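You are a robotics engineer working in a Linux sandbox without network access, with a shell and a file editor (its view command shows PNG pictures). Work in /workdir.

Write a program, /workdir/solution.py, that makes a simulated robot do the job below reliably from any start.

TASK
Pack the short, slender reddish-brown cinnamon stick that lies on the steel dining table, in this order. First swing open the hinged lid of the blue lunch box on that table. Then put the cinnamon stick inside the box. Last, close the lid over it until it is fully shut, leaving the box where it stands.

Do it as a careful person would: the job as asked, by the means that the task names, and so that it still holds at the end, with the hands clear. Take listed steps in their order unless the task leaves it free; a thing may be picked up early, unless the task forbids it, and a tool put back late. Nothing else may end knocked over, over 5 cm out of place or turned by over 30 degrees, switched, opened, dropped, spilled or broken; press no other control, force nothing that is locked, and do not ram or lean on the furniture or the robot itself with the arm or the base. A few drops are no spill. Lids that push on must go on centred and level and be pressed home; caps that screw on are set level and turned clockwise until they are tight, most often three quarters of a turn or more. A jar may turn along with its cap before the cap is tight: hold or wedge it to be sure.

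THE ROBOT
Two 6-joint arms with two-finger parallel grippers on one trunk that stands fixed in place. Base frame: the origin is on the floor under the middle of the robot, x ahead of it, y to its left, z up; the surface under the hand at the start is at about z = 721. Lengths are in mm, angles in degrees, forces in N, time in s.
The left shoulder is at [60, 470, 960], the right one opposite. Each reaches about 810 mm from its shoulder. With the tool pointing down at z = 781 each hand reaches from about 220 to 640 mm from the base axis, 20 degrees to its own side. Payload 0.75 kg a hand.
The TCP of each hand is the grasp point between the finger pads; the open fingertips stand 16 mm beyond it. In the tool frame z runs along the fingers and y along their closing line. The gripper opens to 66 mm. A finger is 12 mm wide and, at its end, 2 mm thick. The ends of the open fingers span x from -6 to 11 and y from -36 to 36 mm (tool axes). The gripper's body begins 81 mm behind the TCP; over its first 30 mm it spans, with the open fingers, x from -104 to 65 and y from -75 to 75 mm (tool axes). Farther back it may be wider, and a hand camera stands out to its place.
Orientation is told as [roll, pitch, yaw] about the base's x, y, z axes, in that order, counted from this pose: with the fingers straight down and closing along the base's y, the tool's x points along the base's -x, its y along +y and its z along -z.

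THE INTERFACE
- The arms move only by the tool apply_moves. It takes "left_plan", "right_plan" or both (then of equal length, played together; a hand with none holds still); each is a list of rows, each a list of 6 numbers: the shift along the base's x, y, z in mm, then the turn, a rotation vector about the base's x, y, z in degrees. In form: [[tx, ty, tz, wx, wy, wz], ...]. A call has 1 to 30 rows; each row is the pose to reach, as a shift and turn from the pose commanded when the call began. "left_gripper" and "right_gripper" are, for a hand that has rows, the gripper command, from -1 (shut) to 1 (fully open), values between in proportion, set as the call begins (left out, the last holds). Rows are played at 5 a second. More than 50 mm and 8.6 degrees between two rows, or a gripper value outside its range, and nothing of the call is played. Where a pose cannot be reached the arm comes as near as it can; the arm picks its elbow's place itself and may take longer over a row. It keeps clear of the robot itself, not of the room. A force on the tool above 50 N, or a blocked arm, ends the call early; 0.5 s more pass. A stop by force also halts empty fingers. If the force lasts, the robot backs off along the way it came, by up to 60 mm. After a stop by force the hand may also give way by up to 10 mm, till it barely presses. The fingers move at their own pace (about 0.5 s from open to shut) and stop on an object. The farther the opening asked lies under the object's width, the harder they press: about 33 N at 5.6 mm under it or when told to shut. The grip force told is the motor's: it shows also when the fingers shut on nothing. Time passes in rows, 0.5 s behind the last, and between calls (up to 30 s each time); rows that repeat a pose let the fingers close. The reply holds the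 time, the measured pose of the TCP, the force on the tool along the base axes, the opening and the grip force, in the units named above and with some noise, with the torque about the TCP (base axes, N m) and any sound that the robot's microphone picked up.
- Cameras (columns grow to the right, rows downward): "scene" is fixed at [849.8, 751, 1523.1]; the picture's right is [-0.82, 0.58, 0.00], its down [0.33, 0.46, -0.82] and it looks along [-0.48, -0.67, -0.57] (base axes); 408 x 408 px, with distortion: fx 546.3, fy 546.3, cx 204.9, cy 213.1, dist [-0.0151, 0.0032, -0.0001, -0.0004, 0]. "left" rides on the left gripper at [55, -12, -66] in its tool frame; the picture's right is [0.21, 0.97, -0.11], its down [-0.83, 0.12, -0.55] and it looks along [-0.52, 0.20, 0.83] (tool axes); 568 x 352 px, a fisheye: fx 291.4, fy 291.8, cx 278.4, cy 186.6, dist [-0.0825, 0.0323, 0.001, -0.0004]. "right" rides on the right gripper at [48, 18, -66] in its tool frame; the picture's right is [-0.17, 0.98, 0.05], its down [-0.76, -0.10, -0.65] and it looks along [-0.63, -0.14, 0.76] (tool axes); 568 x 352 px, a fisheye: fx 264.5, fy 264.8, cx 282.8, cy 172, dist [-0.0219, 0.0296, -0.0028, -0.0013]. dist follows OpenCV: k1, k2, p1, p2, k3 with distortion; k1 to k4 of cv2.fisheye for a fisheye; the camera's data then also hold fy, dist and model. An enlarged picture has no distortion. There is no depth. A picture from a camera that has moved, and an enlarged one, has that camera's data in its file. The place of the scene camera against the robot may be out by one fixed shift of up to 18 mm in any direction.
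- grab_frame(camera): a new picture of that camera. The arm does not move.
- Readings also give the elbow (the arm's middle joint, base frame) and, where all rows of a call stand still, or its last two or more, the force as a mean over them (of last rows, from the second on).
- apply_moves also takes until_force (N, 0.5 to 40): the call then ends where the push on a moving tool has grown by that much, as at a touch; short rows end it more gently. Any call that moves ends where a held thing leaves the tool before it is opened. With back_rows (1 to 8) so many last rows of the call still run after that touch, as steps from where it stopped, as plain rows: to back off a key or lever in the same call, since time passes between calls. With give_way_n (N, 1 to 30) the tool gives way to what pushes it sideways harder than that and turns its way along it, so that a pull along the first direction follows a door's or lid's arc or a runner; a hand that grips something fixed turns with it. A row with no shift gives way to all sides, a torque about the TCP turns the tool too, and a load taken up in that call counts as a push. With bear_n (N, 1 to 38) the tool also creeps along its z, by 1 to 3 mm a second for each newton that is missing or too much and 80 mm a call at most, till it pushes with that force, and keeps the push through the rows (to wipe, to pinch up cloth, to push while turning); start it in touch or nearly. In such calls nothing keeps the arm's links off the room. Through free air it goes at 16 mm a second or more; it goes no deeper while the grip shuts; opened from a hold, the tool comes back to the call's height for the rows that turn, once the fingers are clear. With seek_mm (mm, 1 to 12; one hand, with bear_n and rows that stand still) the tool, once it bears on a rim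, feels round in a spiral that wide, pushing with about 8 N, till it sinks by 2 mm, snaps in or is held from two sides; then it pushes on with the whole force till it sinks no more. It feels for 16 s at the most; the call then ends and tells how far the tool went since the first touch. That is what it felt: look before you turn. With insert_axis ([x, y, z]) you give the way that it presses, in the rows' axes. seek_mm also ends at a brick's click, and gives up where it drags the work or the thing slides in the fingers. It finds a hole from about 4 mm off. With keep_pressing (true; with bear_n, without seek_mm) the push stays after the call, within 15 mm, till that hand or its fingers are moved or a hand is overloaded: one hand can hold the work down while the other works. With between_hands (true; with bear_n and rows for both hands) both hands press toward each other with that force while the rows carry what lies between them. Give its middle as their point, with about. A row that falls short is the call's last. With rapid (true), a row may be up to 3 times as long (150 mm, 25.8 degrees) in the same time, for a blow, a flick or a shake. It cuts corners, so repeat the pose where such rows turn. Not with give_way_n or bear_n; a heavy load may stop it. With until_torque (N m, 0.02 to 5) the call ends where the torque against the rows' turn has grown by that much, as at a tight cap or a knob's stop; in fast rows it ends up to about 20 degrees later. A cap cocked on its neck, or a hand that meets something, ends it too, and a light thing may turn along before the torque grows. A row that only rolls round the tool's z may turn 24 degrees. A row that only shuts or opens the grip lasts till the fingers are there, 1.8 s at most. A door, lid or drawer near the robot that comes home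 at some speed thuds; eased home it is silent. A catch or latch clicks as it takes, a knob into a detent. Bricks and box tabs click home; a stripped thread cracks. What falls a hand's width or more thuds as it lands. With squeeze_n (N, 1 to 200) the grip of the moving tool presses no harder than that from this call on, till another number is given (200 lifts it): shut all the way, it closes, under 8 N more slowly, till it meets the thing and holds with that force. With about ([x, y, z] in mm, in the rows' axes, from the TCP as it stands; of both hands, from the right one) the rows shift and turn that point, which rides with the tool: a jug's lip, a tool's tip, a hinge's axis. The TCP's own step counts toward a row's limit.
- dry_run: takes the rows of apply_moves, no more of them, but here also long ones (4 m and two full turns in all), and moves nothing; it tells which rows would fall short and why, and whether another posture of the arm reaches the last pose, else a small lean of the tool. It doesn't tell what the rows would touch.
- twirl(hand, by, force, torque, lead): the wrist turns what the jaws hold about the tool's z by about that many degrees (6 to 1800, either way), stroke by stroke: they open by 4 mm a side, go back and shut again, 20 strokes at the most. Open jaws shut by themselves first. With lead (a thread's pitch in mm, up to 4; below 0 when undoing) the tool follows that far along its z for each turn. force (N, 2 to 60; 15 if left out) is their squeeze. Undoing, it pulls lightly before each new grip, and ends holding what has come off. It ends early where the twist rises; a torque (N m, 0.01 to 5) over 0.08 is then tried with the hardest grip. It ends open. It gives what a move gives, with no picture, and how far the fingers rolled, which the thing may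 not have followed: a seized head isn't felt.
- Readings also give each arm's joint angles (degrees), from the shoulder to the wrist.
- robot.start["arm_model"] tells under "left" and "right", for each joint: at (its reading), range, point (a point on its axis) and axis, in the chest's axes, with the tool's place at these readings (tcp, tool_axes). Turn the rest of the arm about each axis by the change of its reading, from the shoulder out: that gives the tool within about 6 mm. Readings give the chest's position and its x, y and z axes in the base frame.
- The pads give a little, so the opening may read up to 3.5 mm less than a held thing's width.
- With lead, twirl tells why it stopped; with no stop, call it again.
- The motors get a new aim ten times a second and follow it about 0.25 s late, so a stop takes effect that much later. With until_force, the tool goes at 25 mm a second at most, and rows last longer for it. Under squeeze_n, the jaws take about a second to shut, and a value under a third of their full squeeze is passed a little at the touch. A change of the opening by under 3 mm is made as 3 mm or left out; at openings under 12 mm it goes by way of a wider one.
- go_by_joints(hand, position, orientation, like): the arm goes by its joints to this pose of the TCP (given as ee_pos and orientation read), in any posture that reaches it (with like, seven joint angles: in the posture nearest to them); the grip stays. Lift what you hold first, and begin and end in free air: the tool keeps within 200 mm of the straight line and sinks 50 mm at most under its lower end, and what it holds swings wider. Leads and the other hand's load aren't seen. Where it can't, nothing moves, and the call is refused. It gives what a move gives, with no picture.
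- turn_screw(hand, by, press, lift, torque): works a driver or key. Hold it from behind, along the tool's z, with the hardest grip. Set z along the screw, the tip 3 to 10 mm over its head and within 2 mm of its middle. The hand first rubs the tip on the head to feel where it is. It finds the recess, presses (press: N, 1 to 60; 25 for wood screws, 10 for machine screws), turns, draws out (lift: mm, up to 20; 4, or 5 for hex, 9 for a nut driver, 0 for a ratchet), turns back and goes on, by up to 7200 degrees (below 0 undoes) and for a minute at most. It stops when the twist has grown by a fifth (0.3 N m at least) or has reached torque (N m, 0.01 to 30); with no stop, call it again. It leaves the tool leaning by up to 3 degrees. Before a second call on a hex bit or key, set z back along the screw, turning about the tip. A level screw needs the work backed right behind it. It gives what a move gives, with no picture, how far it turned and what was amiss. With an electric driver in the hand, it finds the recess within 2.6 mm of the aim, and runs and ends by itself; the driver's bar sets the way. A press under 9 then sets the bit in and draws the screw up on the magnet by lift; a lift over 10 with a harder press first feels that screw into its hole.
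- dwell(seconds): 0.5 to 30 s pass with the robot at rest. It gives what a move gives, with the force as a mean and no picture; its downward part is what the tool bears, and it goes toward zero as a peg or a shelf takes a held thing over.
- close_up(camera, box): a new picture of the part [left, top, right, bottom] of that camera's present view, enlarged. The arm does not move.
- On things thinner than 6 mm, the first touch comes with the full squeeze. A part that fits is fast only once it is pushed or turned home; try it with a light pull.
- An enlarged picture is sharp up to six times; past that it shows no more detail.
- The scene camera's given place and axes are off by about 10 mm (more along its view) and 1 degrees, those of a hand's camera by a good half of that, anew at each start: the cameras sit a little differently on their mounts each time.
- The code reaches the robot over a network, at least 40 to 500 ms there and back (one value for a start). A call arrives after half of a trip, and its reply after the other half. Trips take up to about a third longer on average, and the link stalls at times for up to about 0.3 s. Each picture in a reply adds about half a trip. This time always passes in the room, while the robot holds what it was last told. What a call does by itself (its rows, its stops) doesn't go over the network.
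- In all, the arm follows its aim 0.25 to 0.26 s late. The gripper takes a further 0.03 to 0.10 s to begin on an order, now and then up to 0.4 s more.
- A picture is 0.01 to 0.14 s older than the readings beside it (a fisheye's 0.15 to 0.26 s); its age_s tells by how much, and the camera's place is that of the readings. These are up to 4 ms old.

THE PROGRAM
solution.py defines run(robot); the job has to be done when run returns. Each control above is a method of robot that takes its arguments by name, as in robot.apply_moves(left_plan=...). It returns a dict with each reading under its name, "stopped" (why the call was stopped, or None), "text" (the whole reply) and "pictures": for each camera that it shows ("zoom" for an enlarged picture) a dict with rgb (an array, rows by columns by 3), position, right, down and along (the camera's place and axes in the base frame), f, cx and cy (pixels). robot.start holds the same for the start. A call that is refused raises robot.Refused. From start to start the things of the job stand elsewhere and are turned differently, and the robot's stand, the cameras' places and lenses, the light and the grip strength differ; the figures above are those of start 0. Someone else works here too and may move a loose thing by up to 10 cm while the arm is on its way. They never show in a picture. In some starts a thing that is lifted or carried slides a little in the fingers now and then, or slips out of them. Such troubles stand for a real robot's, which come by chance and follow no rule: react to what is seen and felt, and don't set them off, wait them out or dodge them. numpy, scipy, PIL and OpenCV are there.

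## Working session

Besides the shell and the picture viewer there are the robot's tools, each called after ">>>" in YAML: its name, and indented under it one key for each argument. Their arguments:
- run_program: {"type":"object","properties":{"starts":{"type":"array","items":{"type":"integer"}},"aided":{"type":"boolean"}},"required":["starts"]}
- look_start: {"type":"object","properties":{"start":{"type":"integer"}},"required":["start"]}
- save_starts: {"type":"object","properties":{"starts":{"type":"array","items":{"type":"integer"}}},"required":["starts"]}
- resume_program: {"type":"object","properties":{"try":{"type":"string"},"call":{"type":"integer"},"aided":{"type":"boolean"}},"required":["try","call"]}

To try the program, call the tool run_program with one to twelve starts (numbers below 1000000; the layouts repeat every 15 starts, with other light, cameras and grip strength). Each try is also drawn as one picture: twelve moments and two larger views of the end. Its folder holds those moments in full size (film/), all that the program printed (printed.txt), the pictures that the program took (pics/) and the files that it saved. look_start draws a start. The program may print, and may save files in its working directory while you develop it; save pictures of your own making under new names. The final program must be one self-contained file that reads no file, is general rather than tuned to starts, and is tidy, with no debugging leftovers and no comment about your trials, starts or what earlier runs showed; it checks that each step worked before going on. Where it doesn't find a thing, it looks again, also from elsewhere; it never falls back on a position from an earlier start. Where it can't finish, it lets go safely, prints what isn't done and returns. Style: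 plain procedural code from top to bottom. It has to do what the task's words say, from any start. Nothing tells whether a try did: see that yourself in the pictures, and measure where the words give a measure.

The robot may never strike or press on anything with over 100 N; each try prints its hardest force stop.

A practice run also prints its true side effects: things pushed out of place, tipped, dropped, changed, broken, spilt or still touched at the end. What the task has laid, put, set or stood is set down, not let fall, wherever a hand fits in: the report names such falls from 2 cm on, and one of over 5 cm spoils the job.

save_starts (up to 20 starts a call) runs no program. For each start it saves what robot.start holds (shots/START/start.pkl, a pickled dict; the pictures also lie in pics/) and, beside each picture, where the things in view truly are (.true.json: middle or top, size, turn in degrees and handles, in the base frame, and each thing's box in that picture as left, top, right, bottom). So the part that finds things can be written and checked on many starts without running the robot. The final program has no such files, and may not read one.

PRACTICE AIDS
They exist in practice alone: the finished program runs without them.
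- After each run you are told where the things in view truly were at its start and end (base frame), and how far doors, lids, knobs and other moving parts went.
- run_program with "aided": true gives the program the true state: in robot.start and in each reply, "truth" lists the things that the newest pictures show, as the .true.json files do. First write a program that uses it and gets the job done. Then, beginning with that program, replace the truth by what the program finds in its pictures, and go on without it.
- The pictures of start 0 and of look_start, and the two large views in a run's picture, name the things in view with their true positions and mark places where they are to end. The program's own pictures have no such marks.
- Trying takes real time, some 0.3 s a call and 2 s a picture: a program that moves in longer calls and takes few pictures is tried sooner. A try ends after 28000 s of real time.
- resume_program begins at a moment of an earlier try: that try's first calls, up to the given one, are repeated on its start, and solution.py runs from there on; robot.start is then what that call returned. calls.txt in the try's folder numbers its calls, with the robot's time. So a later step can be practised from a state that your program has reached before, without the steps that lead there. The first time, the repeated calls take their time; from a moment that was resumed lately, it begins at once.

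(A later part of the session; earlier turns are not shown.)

View /workdir/pics/m_scene.png

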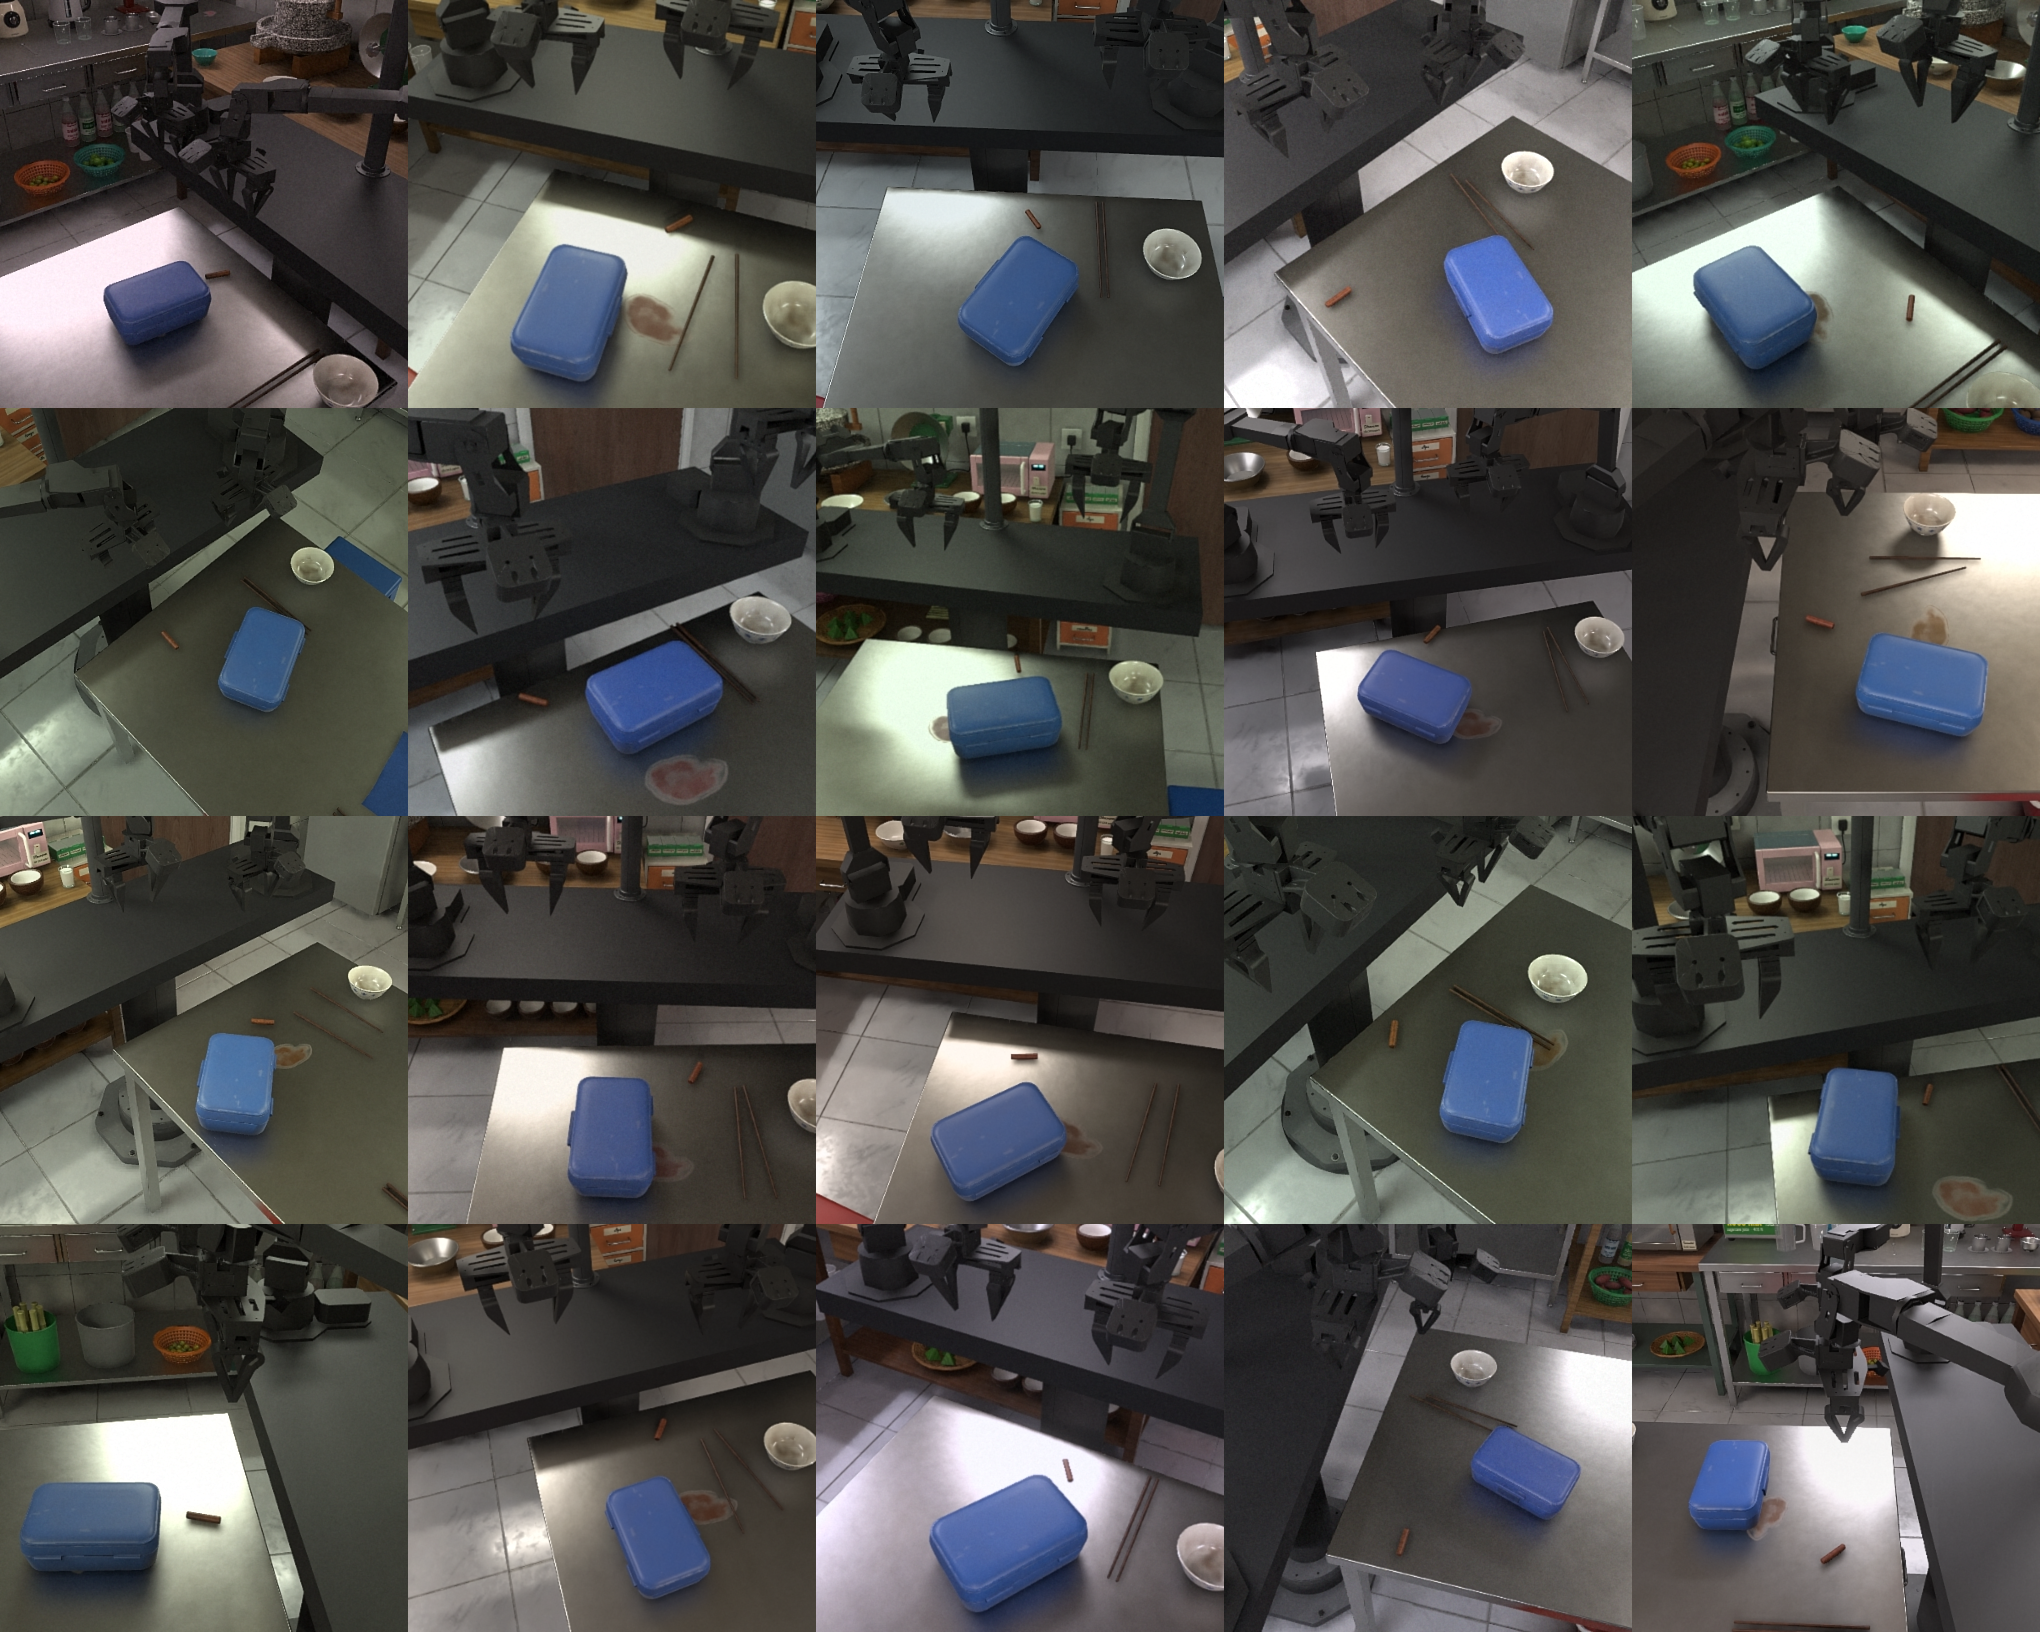

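View /workdir/pics/m_left.png

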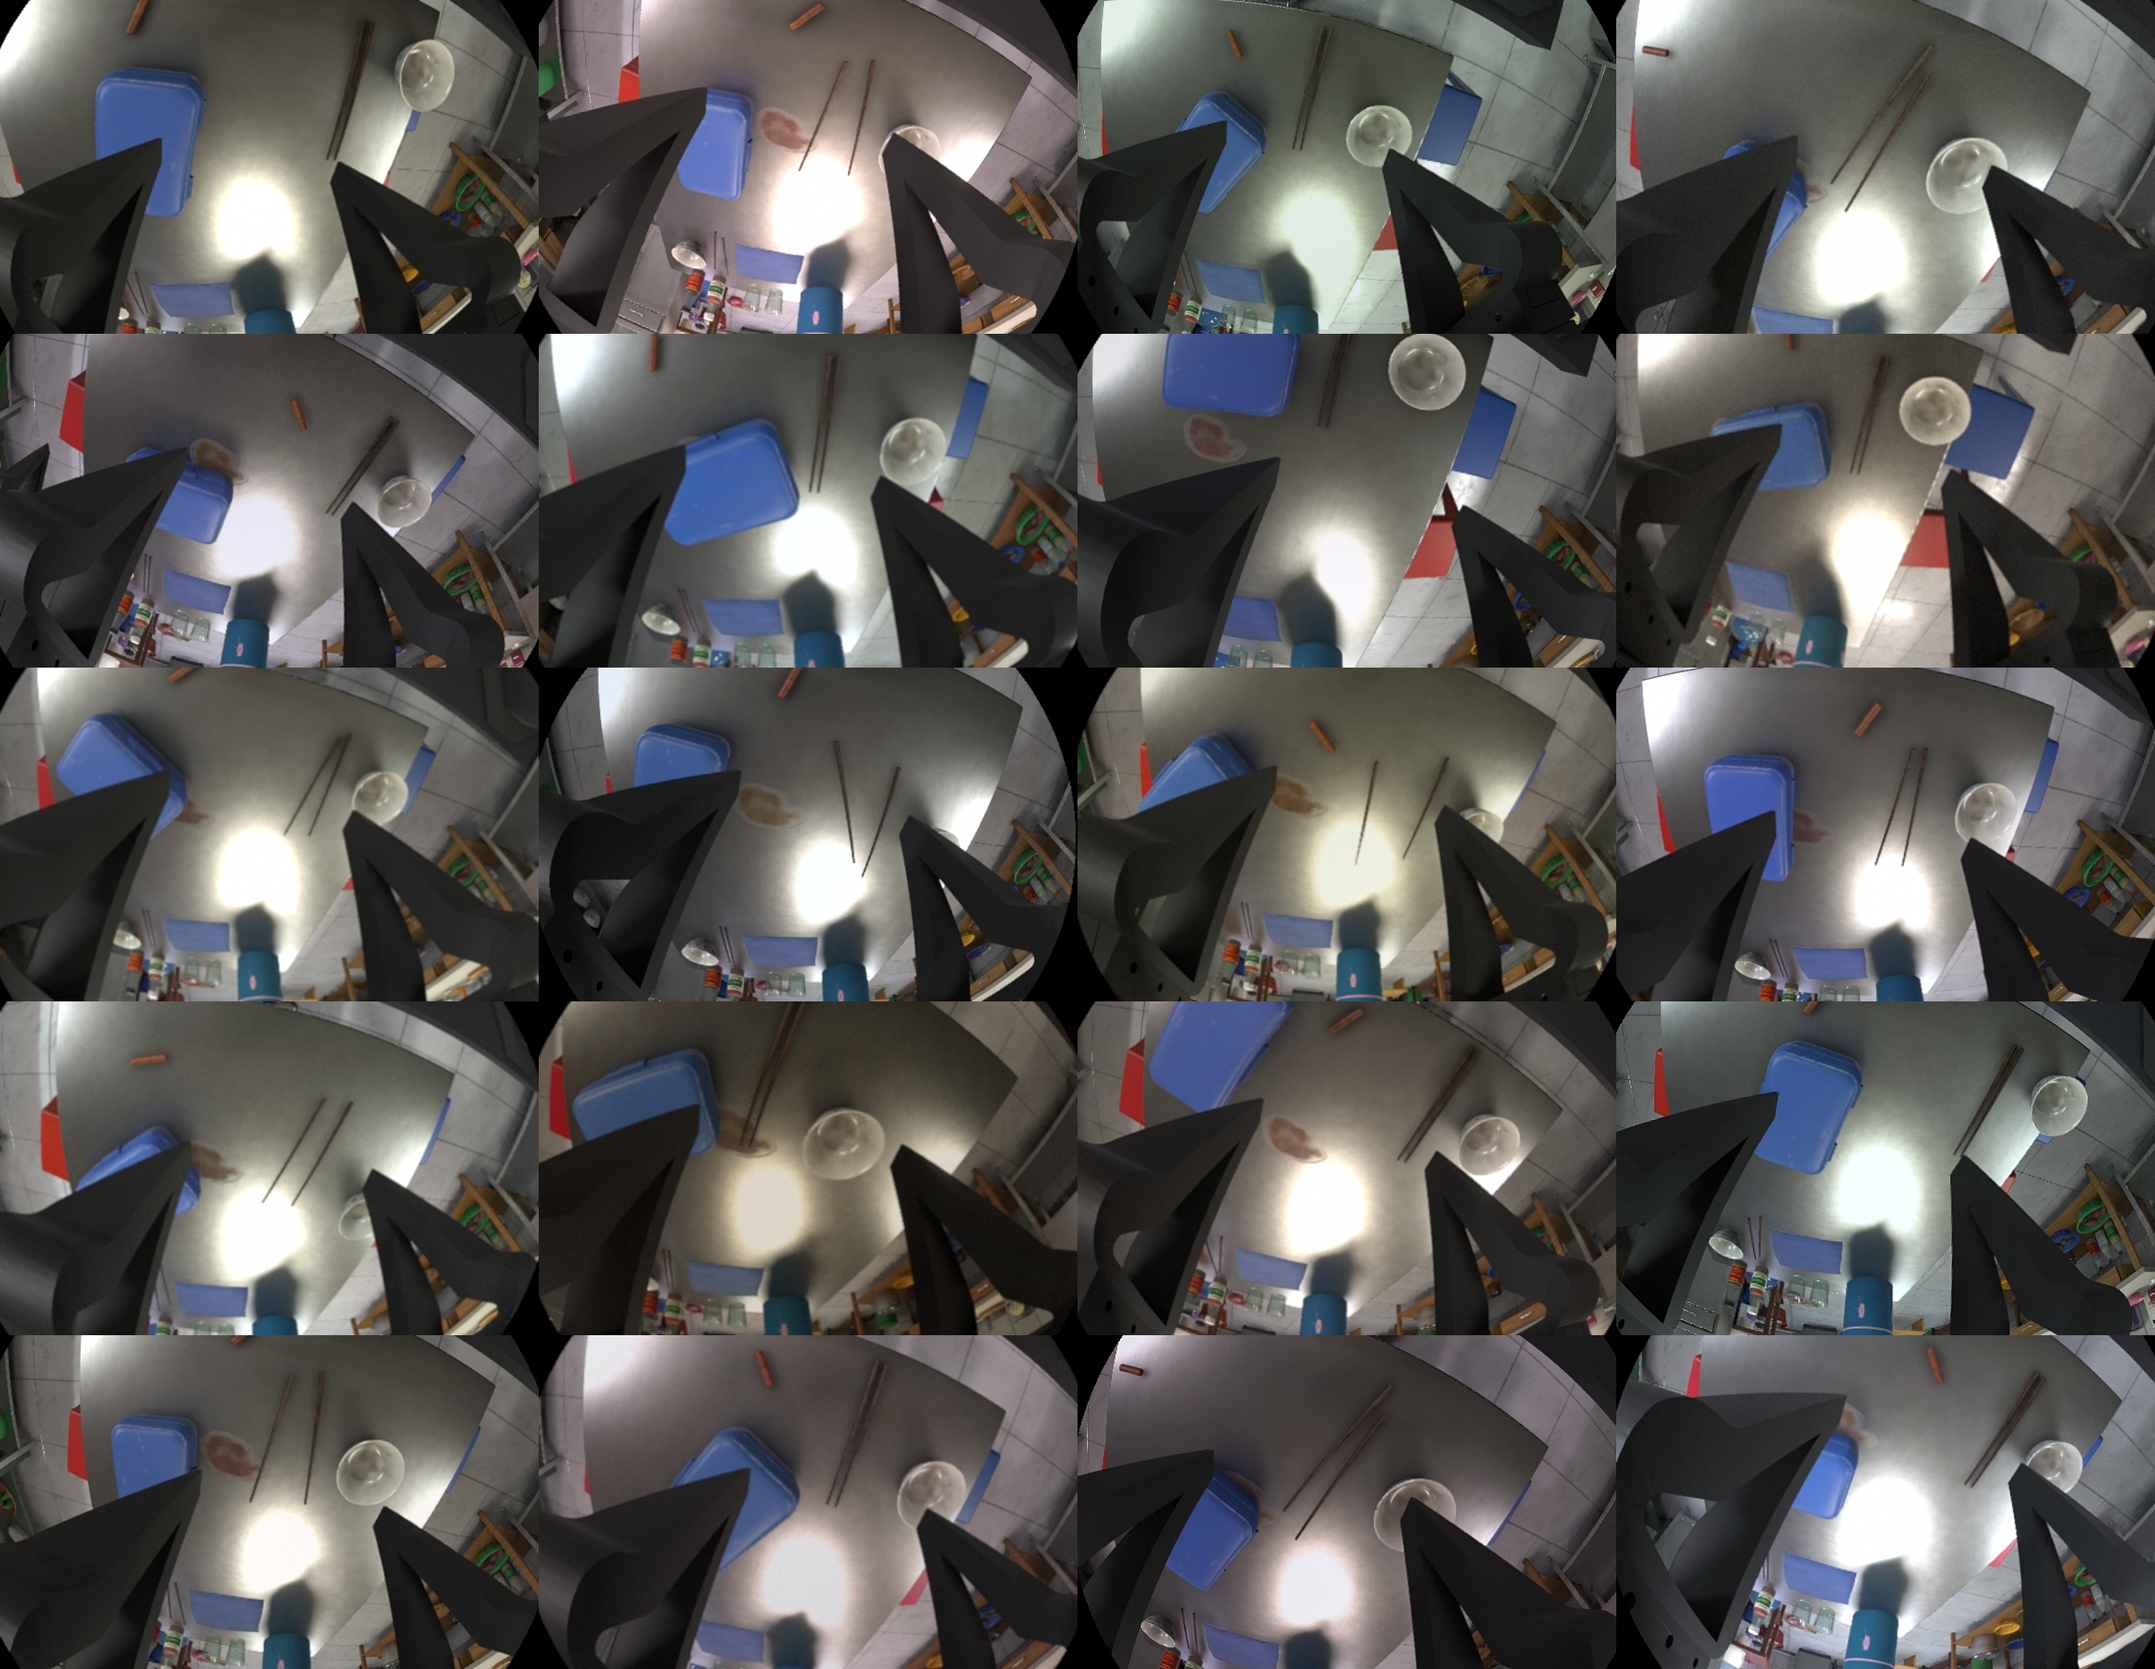

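View /workdir/pics/m_right.png

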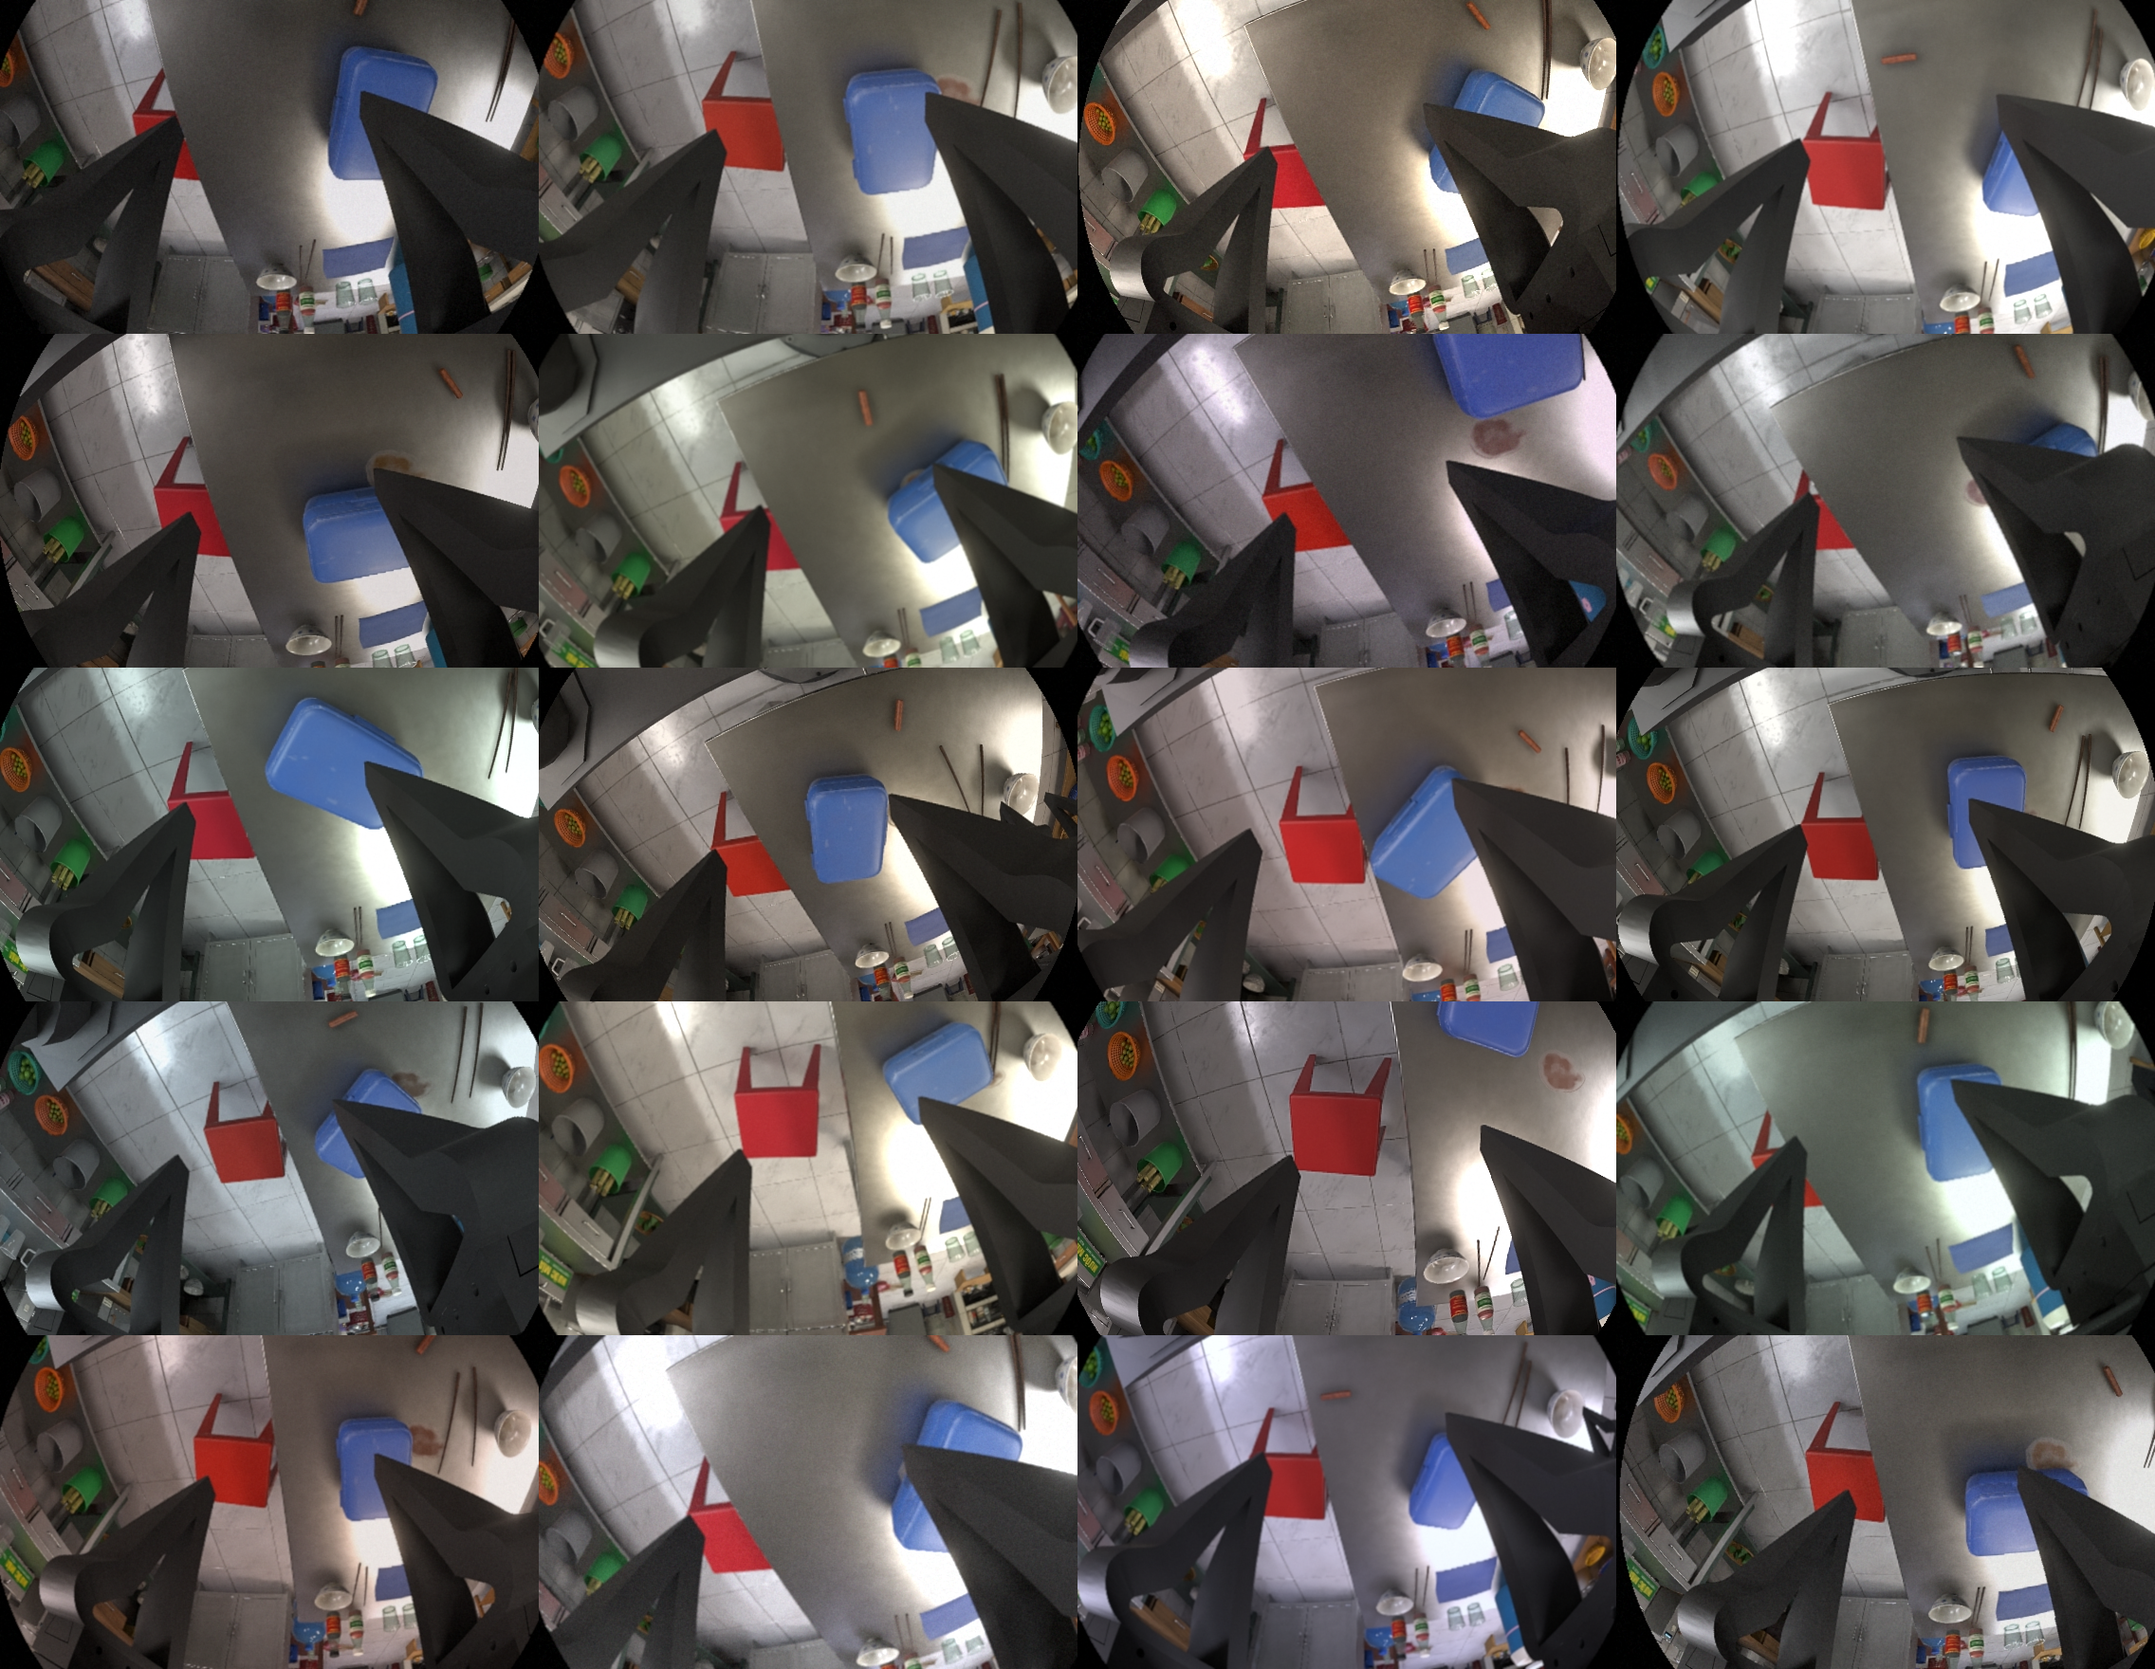

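```bash
cd /workdir; cat > solution.py <<'E'
import numpy as np, pickle
def run(robot):
    s=robot.start
    print(s['truth'])
    out=[]
    tr=s['truth']
    r=robot.grab_frame(camera='scene')
    print(r.keys()); print(r['truth']); print(r['text'])
    tr=r['truth']
    if isinstance(tr,dict): tr=tr.get('things',tr.get('scene'))
    if isinstance(tr,dict): tr=tr['things']
    P=s['pictures']['scene']
    for name,h in (('lunch box lid',150),('cinnamon quill',60)):
        t=[t for t in tr if t['name']==name][0]
        d=np.array(t['centre'])-P['position']-[0,0,25*(h>100)]
        z=d@P['along']; u=P['cx']+P['f']*(d@P['right'])/z; v=P['cy']+P['f']*(d@P['down'])/z; w=h*P['f']/z
        r=robot.close_up(camera='scene',box=[int(max(0,u-w)),int(max(0,v-w)),int(min(408,u+w)),int(min(408,v+w))])
        print({k:(v if k!='rgb' else v.shape) for k,v in r['pictures']['zoom'].items()})
        out.append(r)
    pickle.dump((s,out),open('zooms.pkl','wb'))
E
```

```text
(no output)
```

>>> run_program:
  starts: [3,18,19,15]
  aided: true

```text
start 3: the program ran to its end; ended at 0 s after 3 calls; force stops 0; side effects: none; picture: runs/002_start3/film.png
truly, at the start (base frame, mm): lunch box lid middle [576.0, -82.0, 789.0], turned to -0.0 degrees (shut 0.0, open 105.0); cinnamon quill middle [361.0, -259.0, 732.0], turned -6.0 degrees; chopstick middle [416.0, 85.0, 729.0], turned -22.0 degrees; chopstick middle [458.0, 101.0, 729.0], turned -16.0 degrees; used rice bowl middle [453.0, 210.0, 753.0], turned -39.0 degrees; lunch box middle [577.0, -80.0, 746.0], turned -27.0 degrees; table drawer middle [415.0, 40.0, 629.0], slid to 0.0 (shut 0.0, open 255.0)
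truly, at the end (base frame, mm): lunch box lid middle [576.0, -82.0, 789.0], turned to -0.0 degrees (shut 0.0, open 105.0); cinnamon quill middle [361.0, -259.0, 732.0], turned -6.0 degrees; chopstick middle [416.0, 85.0, 729.0], turned -22.0 degrees; chopstick middle [458.0, 101.0, 729.0], turned -16.0 degrees; used rice bowl middle [453.0, 210.0, 753.0], turned -39.0 degrees; lunch box middle [577.0, -80.0, 746.0], turned -27.0 degrees; table drawer middle [415.0, 40.0, 629.0], slid to 0.0 (shut 0.0, open 255.0)
truly, parts that move: lunch box lid turns from 0 (shut) to 105 (open) degrees: -0 at the start, -0 to -0 on the way, -0 at the end; table drawer slides from 0 (shut) to 255 (open) mm: 0 at the start, 0 to 0 on the way, 0 at the end
], 'size': [12.0, 53.0, 12.0], 'yaw': -6.0, 'tilt': 0, 'foot_top_z': [726.0, 738.0]}, {'name': 'chopstick', 'centre': [416.0, 85.0, 729.0], 'size': [230.0, 6.0, 6.0], 'yaw': -22.0, 'tilt': 0, 'foot_top_z': [726.0, 732.0]}, {'name': 'chopstick', 'centre': [458.0, 101.0, 729.0], 'size': [230.0, 6.0, 6.0], 'yaw': -16.0, 'tilt': 0, 'foot_top_z': [726.0, 732.0]}, {'name': 'used rice bowl', 'centre': [453.0, 210.0, 753.0], 'size': [112.0, 107.0, 53.0], 'yaw': -39.0, 'tilt': 0, 'foot_top_z': [726.0, 780.0]}, {'name': 'lunch box', 'centre': [577.0, -80.0, 746.0], 'size': [195.0, 128.0, 40.0], 'yaw': -27.0, 'tilt': 0, 'foot_top_z': [726.0, 766.0]}, {'name': 'table drawer', 'centre': [415.0, 40.0, 629.0], 'handles': [[239.0, 56.0, 642.0]], 'moves': 'slides', 'axis': [-1.0, 0.09, 0.0], 'now': 0.0, 'shut_open': [0.0, 255.0]}]
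dict_keys(['stopped', 'text', 'taken', 'truth', 'pictures'])
[{'name': 'lunch box lid', 'centre': [576.0, -82.0, 789.0], 'handles': [[548.0, -140.0, 773.0]], 'moves': 'turns', 'axis': [-0.89, 0.45, 0.0], 'pivot': [607.0, -21.0, 768.0], 'now': -0.0, 'shut_open': [0.0, 105.0]}, {'name': 'cinnamon quill', 'centre': [361.0, -259.0, 732.0], 'size': [12.0, 53.0, 12.0], 'yaw': -6.0, 'tilt': 0, 'foot_top_z': [726.0, 738.0]}, {'name': 'chopstick', 'centre': [416.0, 85.0, 729.0], 'size': [230.0, 6.0, 6.0], 'yaw': -22.0, 'tilt': 0, 'foot_top_z': [726.0, 732.0]}, {'name': 'chopstick', 'centre': [458.0, 101.0, 729.0], 'size': [230.0, 6.0, 6.0], 'yaw': -16.0, 'tilt': 0, 'foot_top_z': [726.0, 732.0]}, {'name': 'used rice bowl', 'centre': [453.0, 210.0, 753.0], 'size': [112.0, 107.0, 53.0], 'yaw': -39.0, 'tilt': 0, 'foot_top_z': [726.0, 780.0]}, {'name': 'lunch box', 'centre': [577.0, -80.0, 746.0], 'size': [195.0, 128.0, 40.0], 'yaw': -27.0, 'tilt': 0, 'foot_top_z': [726.0, 766.0]}, {'name': 'table drawer', 'centre': [415.0, 40.0, 629.0], 'handles': [[239.0, 56.0, 642.0]], 'moves': 'slides', 'axis': [-1.0, 0.09, 0.0], 'now': 0.0, 'shut_open': [0.0, 255.0]}]
taken
{'position': array([ 791.2, -502.2, 1463.1]), 'right': array([0.7534, 0.6576, 0.    ]), 'down': array([ 0.4809, -0.5509, -0.6821]), 'along': array([-0.4485,  0.5139, -0.7313]), 'f': 1112.4, 'cx': 50.3, 'cy': 13.1, 'age_s': 0.066, 'rgb': (408, 408, 3)}
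{'position': array([ 791.2, -502.2, 1463.1]), 'right': array([0.7534, 0.6576, 0.    ]), 'down': array([ 0.4809, -0.5509, -0.6821]), 'along': array([-0.4485,  0.5139, -0.7313]), 'f': 2878.0, 'cx': 764.5, 'cy': -329.4, 'age_s': 0.073, 'rgb': (408, 408, 3)}

start 18: the program ran to its end; ended at 0 s after 3 calls; force stops 0; side effects: none; picture: runs/002_start18/film.png
truly, at the start (base frame, mm): lunch box lid middle [576.0, -82.0, 789.0], turned to -0.0 degrees (shut 0.0, open 105.0); cinnamon quill middle [361.0, -259.0, 732.0], turned -6.0 degrees; chopstick middle [416.0, 85.0, 729.0], turned -22.0 degrees; chopstick middle [458.0, 101.0, 729.0], turned -16.0 degrees; used rice bowl middle [453.0, 210.0, 753.0], turned -39.0 degrees; lunch box middle [577.0, -80.0, 746.0], turned -27.0 degrees; table drawer middle [415.0, 40.0, 629.0], slid to 0.0 (shut 0.0, open 255.0)
truly, at the end (base frame, mm): lunch box lid middle [576.0, -82.0, 789.0], turned to -0.0 degrees (shut 0.0, open 105.0); cinnamon quill middle [361.0, -259.0, 732.0], turned -6.0 degrees; chopstick middle [416.0, 85.0, 729.0], turned -22.0 degrees; chopstick middle [458.0, 101.0, 729.0], turned -16.0 degrees; used rice bowl middle [453.0, 210.0, 753.0], turned -39.0 degrees; lunch box middle [577.0, -80.0, 746.0], turned -27.0 degrees; table drawer middle [415.0, 40.0, 629.0], slid to 0.0 (shut 0.0, open 255.0)
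truly, parts that move: lunch box lid turns from 0 (shut) to 105 (open) degrees: -0 at the start, -0 to -0 on the way, -0 at the end; table drawer slides from 0 (shut) to 255 (open) mm: 0 at the start, 0 to 0 on the way, 0 at the end
], 'size': [12.0, 53.0, 12.0], 'yaw': -6.0, 'tilt': 0, 'foot_top_z': [726.0, 738.0]}, {'name': 'chopstick', 'centre': [416.0, 85.0, 729.0], 'size': [230.0, 6.0, 6.0], 'yaw': -22.0, 'tilt': 0, 'foot_top_z': [726.0, 732.0]}, {'name': 'chopstick', 'centre': [458.0, 101.0, 729.0], 'size': [230.0, 6.0, 6.0], 'yaw': -16.0, 'tilt': 0, 'foot_top_z': [726.0, 732.0]}, {'name': 'used rice bowl', 'centre': [453.0, 210.0, 753.0], 'size': [112.0, 107.0, 53.0], 'yaw': -39.0, 'tilt': 0, 'foot_top_z': [726.0, 780.0]}, {'name': 'lunch box', 'centre': [577.0, -80.0, 746.0], 'size': [195.0, 128.0, 40.0], 'yaw': -27.0, 'tilt': 0, 'foot_top_z': [726.0, 766.0]}, {'name': 'table drawer', 'centre': [415.0, 40.0, 629.0], 'handles': [[239.0, 56.0, 642.0]], 'moves': 'slides', 'axis': [-1.0, 0.09, 0.0], 'now': 0.0, 'shut_open': [0.0, 255.0]}]
dict_keys(['stopped', 'text', 'taken', 'truth', 'pictures'])
[{'name': 'lunch box lid', 'centre': [576.0, -82.0, 789.0], 'handles': [[548.0, -140.0, 773.0]], 'moves': 'turns', 'axis': [-0.89, 0.45, 0.0], 'pivot': [607.0, -21.0, 768.0], 'now': -0.0, 'shut_open': [0.0, 105.0]}, {'name': 'cinnamon quill', 'centre': [361.0, -259.0, 732.0], 'size': [12.0, 53.0, 12.0], 'yaw': -6.0, 'tilt': 0, 'foot_top_z': [726.0, 738.0]}, {'name': 'chopstick', 'centre': [416.0, 85.0, 729.0], 'size': [230.0, 6.0, 6.0], 'yaw': -22.0, 'tilt': 0, 'foot_top_z': [726.0, 732.0]}, {'name': 'chopstick', 'centre': [458.0, 101.0, 729.0], 'size': [230.0, 6.0, 6.0], 'yaw': -16.0, 'tilt': 0, 'foot_top_z': [726.0, 732.0]}, {'name': 'used rice bowl', 'centre': [453.0,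 210.0, 753.0], 'size': [112.0, 107.0, 53.0], 'yaw': -39.0, 'tilt': 0, 'foot_top_z': [726.0, 780.0]}, {'name': 'lunch box', 'centre': [577.0, -80.0, 746.0], 'size': [195.0, 128.0, 40.0], 'yaw': -27.0, 'tilt': 0, 'foot_top_z': [726.0, 766.0]}, {'name': 'table drawer', 'centre': [415.0, 40.0, 629.0], 'handles': [[239.0, 56.0, 642.0]], 'moves': 'slides', 'axis': [-1.0, 0.09, 0.0], 'now': 0.0, 'shut_open': [0.0, 255.0]}]
taken
{'position': array([ 448.3, -643.4, 1483.5]), 'right': array([0.9881, 0.1538, 0.    ]), 'down': array([ 0.1132, -0.7268, -0.6775]), 'along': array([-0.1042,  0.6694, -0.7355]), 'f': 1205.0, 'cx': -83.7, 'cy': 77.7, 'age_s': 0.047, 'rgb': (408, 408, 3)}
{'position': array([ 448.3, -643.4, 1483.5]), 'right': array([0.9881, 0.1538, 0.    ]), 'down': array([ 0.1132, -0.7268, -0.6775]), 'along': array([-0.1042,  0.6694, -0.7355]), 'f': 2751.8, 'cx': 298.6, 'cy': -533.5, 'age_s': 0.05, 'rgb': (408, 408, 3)}

start 19: the program ran to its end; ended at 1 s after 3 calls; force stops 0; side effects: none; picture: runs/002_start19/film.png
truly, at the start (base frame, mm): lunch box lid middle [552.0, -23.0, 784.0], turned to -0.0 degrees (shut 0.0, open 105.0); cinnamon quill middle [343.0, 143.0, 723.0], turned 128.0 degrees; chopstick middle [400.0, 277.0, 720.0], turned -4.0 degrees; chopstick middle [401.0, 291.0, 720.0], turned -4.0 degrees; lunch box middle [555.0, -23.0, 739.0], turned -93.0 degrees; used rice bowl middle [408.0, 376.0, 744.0], turned -94.0 degrees; table drawer middle [368.0, 102.0, 620.0], slid to 0.0 (shut 0.0, open 255.0)
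truly, at the end (base frame, mm): lunch box lid middle [552.0, -23.0, 784.0], turned to -0.0 degrees (shut 0.0, open 105.0); cinnamon quill middle [343.0, 143.0, 723.0], turned 128.0 degrees; chopstick middle [400.0, 277.0, 720.0], turned -4.0 degrees; chopstick middle [401.0, 291.0, 720.0], turned -4.0 degrees; lunch box middle [555.0, -23.0, 739.0], turned -93.0 degrees; used rice bowl middle [408.0, 376.0, 744.0], turned -94.0 degrees; table drawer middle [368.0, 102.0, 620.0], slid to 0.0 (shut 0.0, open 255.0)
truly, parts that move: lunch box lid turns from 0 (shut) to 105 (open) degrees: -0 at the start, -0 to -0 on the way, -0 at the end; table drawer slides from 0 (shut) to 255 (open) mm: 0 at the start, 0 to 0 on the way, 0 at the end
e': [12.0, 55.0, 12.0], 'yaw': 128.0, 'tilt': 0, 'foot_top_z': [717.0, 729.0]}, {'name': 'chopstick', 'centre': [400.0, 277.0, 720.0], 'size': [230.0, 6.0, 6.0], 'yaw': -4.0, 'tilt': 0, 'foot_top_z': [717.0, 723.0]}, {'name': 'chopstick', 'centre': [401.0, 291.0, 720.0], 'size': [230.0, 6.0, 6.0], 'yaw': -4.0, 'tilt': 0, 'foot_top_z': [717.0, 723.0]}, {'name': 'lunch box', 'centre': [555.0, -23.0, 739.0], 'size': [211.0, 138.0, 43.0], 'yaw': -93.0, 'tilt': 0, 'foot_top_z': [717.0, 760.0]}, {'name': 'used rice bowl', 'centre': [408.0, 376.0, 744.0], 'size': [112.0, 107.0, 53.0], 'yaw': -94.0, 'tilt': 0, 'foot_top_z': [717.0, 770.0]}, {'name': 'table drawer', 'centre': [368.0, 102.0, 620.0], 'handles': [[192.0, 116.0, 633.0]], 'moves': 'slides', 'axis': [-1.0, 0.08, 0.0], 'now': 0.0, 'shut_open': [0.0, 255.0]}]
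dict_keys(['stopped', 'text', 'taken', 'truth', 'pictures'])
[{'name': 'lunch box lid', 'centre': [552.0, -23.0, 784.0], 'handles': [[483.0, -20.0, 768.0]], 'moves': 'turns', 'axis': [0.05, 1.0, 0.0], 'pivot': [626.0, -27.0, 762.0], 'now': -0.0, 'shut_open': [0.0, 105.0]}, {'name': 'cinnamon quill', 'centre': [343.0, 143.0, 723.0], 'size': [12.0, 55.0, 12.0], 'yaw': 128.0, 'tilt': 0, 'foot_top_z': [717.0, 729.0]}, {'name': 'chopstick', 'centre': [400.0, 277.0, 720.0], 'size': [230.0, 6.0, 6.0], 'yaw': -4.0, 'tilt': 0, 'foot_top_z': [717.0, 723.0]}, {'name': 'chopstick', 'centre': [401.0, 291.0, 720.0], 'size': [230.0, 6.0, 6.0], 'yaw': -4.0, 'tilt': 0, 'foot_top_z': [717.0, 723.0]}, {'name': 'lunch box', 'centre': [555.0, -23.0, 739.0], 'size': [211.0, 138.0, 43.0], 'yaw': -93.0, 'tilt': 0, 'foot_top_z': [717.0, 760.0]}, {'name': 'used rice bowl', 'centre': [408.0, 376.0, 744.0], 'size': [112.0, 107.0, 53.0], 'yaw': -94.0, 'tilt': 0, 'foot_top_z': [717.0, 770.0]}, {'name': 'table drawer', 'centre': [368.0, 102.0, 620.0], 'handles': [[192.0, 116.0, 633.0]], 'moves': 'slides', 'axis': [-1.0, 0.08, 0.0], 'now': 0.0, 'shut_open': [0.0, 255.0]}]
taken
{'position': array([ 358. ,  620.7, 1410.8]), 'right': array([-0.9996,  0.0283,  0.    ]), 'down': array([ 0.0179,  0.6323, -0.7745]), 'along': array([-0.0219, -0.7742, -0.6326]), 'f': 1232.2, 'cx': 492.3, 'cy': 68.1, 'age_s': 0.081, 'rgb': (408, 408, 3)}
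{'position': array([ 358. ,  620.7, 1410.8]), 'right': array([-0.9996,  0.0283,  0.    ]), 'down': array([ 0.0179,  0.6323, -0.7745]), 'along': array([-0.0219, -0.7742, -0.6326]), 'f': 2749.1, 'cx': 201.5, 'cy': -577.1, 'age_s': 0.071, 'rgb': (408, 408, 3)}

start 15: the program ran to its end; ended at 1 s after 3 calls; force stops 0; side effects: none; picture: runs/002_start15/film.png
truly, at the start (base frame, mm): lunch box lid middle [460.0, 25.0, 785.0], turned to -0.0 degrees (shut 0.0, open 105.0); cinnamon quill middle [290.0, 5.0, 728.0], turned 71.0 degrees; lunch box middle [460.0, 28.0, 742.0], turned -6.0 degrees; chopstick middle [371.0, 296.0, 724.0], turned 1.0 degrees; chopstick middle [370.0, 310.0, 724.0], turned 1.0 degrees; used rice bowl middle [301.0, 395.0, 748.0], turned -101.0 degrees; table drawer middle [357.0, 76.0, 624.0], slid to 0.0 (shut 0.0, open 255.0)
truly, at the end (base frame, mm): lunch box lid middle [460.0, 25.0, 785.0], turned to -0.0 degrees (shut 0.0, open 105.0); cinnamon quill middle [290.0, 5.0, 728.0], turned 71.0 degrees; lunch box middle [460.0, 28.0, 742.0], turned -6.0 degrees; chopstick middle [371.0, 296.0, 724.0], turned 1.0 degrees; chopstick middle [370.0, 310.0, 724.0], turned 1.0 degrees; used rice bowl middle [301.0, 395.0, 748.0], turned -101.0 degrees; table drawer middle [357.0, 76.0, 624.0], slid to 0.0 (shut 0.0, open 255.0)
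truly, parts that move: lunch box lid turns from 0 (shut) to 105 (open) degrees: -0 at the start, -0 to -0 on the way, -0 at the end; table drawer slides from 0 (shut) to 255 (open) mm: 0 at the start, 0 to 0 on the way, 0 at the end
 728.0], 'size': [12.0, 57.0, 12.0], 'yaw': 71.0, 'tilt': 0, 'foot_top_z': [721.0, 734.0]}, {'name': 'lunch box', 'centre': [460.0, 28.0, 742.0], 'size': [199.0, 131.0, 41.0], 'yaw': -6.0, 'tilt': 0, 'foot_top_z': [721.0, 762.0]}, {'name': 'chopstick', 'centre': [371.0, 296.0, 724.0], 'size': [230.0, 6.0, 6.0], 'yaw': 1.0, 'tilt': 0, 'foot_top_z': [721.0, 727.0]}, {'name': 'chopstick', 'centre': [370.0, 310.0, 724.0], 'size': [230.0, 6.0, 6.0], 'yaw': 1.0, 'tilt': 0, 'foot_top_z': [721.0, 727.0]}, {'name': 'used rice bowl', 'centre': [301.0, 395.0, 748.0], 'size': [112.0, 107.0, 53.0], 'yaw': -101.0, 'tilt': 0, 'foot_top_z': [721.0, 775.0]}, {'name': 'table drawer', 'centre': [357.0, 76.0, 624.0], 'handles': [[181.0, 72.0, 638.0]], 'moves': 'slides', 'axis': [-1.0, -0.02, 0.0], 'now': 0.0, 'shut_open': [0.0, 255.0]}]
dict_keys(['stopped', 'text', 'taken', 'truth', 'pictures'])
[{'name': 'lunch box lid', 'centre': [460.0, 25.0, 785.0], 'handles': [[453.0, -40.0, 769.0]], 'moves': 'turns', 'axis': [-0.99, 0.1, 0.0], 'pivot': [467.0, 95.0, 764.0], 'now': -0.0, 'shut_open': [0.0, 105.0]}, {'name': 'cinnamon quill', 'centre': [290.0, 5.0, 728.0], 'size': [12.0, 57.0, 12.0], 'yaw': 71.0, 'tilt': 0, 'foot_top_z': [721.0, 734.0]}, {'name': 'lunch box', 'centre': [460.0, 28.0, 742.0], 'size': [199.0, 131.0, 41.0], 'yaw': -6.0, 'tilt': 0, 'foot_top_z': [721.0, 762.0]}, {'name': 'chopstick', 'centre': [371.0, 296.0, 724.0], 'size': [230.0, 6.0, 6.0], 'yaw': 1.0, 'tilt': 0, 'foot_top_z': [721.0, 727.0]}, {'name': 'chopstick', 'centre': [370.0, 310.0, 724.0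], 'size': [230.0, 6.0, 6.0], 'yaw': 1.0, 'tilt': 0, 'foot_top_z': [721.0, 727.0]}, {'name': 'used rice bowl', 'centre': [301.0, 395.0, 748.0], 'size': [112.0, 107.0, 53.0], 'yaw': -101.0, 'tilt': 0, 'foot_top_z': [721.0, 775.0]}, {'name': 'table drawer', 'centre': [357.0, 76.0, 624.0], 'handles': [[181.0, 72.0, 638.0]], 'moves': 'slides', 'axis': [-1.0, -0.02, 0.0], 'now': 0.0, 'shut_open': [0.0, 255.0]}]
taken
{'position': array([ 359.3,  614.1, 1376.7]), 'right': array([-0.9911,  0.1329,  0.    ]), 'down': array([ 0.0809,  0.6031, -0.7936]), 'along': array([-0.1055, -0.7865, -0.6085]), 'f': 1125.6, 'cx': 447.6, 'cy': 12.3, 'age_s': 0.039, 'rgb': (408, 408, 3)}
{'position': array([ 359.3,  614.1, 1376.7]), 'right': array([-0.9911,  0.1329,  0.    ]), 'down': array([ 0.0809,  0.6031, -0.7936]), 'along': array([-0.1055, -0.7865, -0.6085]), 'f': 2996.4, 'cx': 249.0, 'cy': -276.1, 'age_s': 0.042, 'rgb': (408, 408, 3)}
```

```bash
cd /workdir; ls -R runs/002_start3 | head -40; cat > mont.py <<'E'
import sys,numpy as np
from PIL import Image
def mont(ims,n,out,scale=1):
    ims=[np.array(Image.open(i).convert('RGB')) if isinstance(i,str) else i for i in ims]
    H=max(i.shape[0] for i in ims);W=max(i.shape[1] for i in ims)
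    M=np.zeros((H*((len(ims)+n-1)//n),W*n,3),np.uint8)
    for k,i in enumerate(ims): M[k//n*H:k//n*H+i.shape[0],k%n*W:k%n*W+i.shape[1]]=i
    I=Image.fromarray(M)
    if scale!=1: I=I.resize((int(I.width*scale),int(I.height*scale)),Image.LANCZOS)
    I.save(out)
if __name__=='__main__':
    mont(sys.argv[4:],int(sys.argv[1]),sys.argv[3],float(sys.argv[2]))
E
python3 mont.py 2 1.6 pics/a.png runs/002_start{3,18,19,15}/pics/002*.png
```

```text
runs/002_start3:
calls.txt
film
film.png
pics
printed.txt
solution.py
zooms.pkl

runs/002_start3/film:
00_0s.png
01_0s.png
02_0s.png
03_0s.png
04_0s.png
05_0s.png
06_0s.png
07_0s.png
08_0s.png
09_0s.png
10_0s.png
11_0s.png

runs/002_start3/pics:
000_left.json
000_left.png
000_right.json
000_right.png
000_scene.json
000_scene.png
001_scene.json
001_scene.png
002_zoom.json
002_zoom.png
003_zoom.json
003_zoom.png
```

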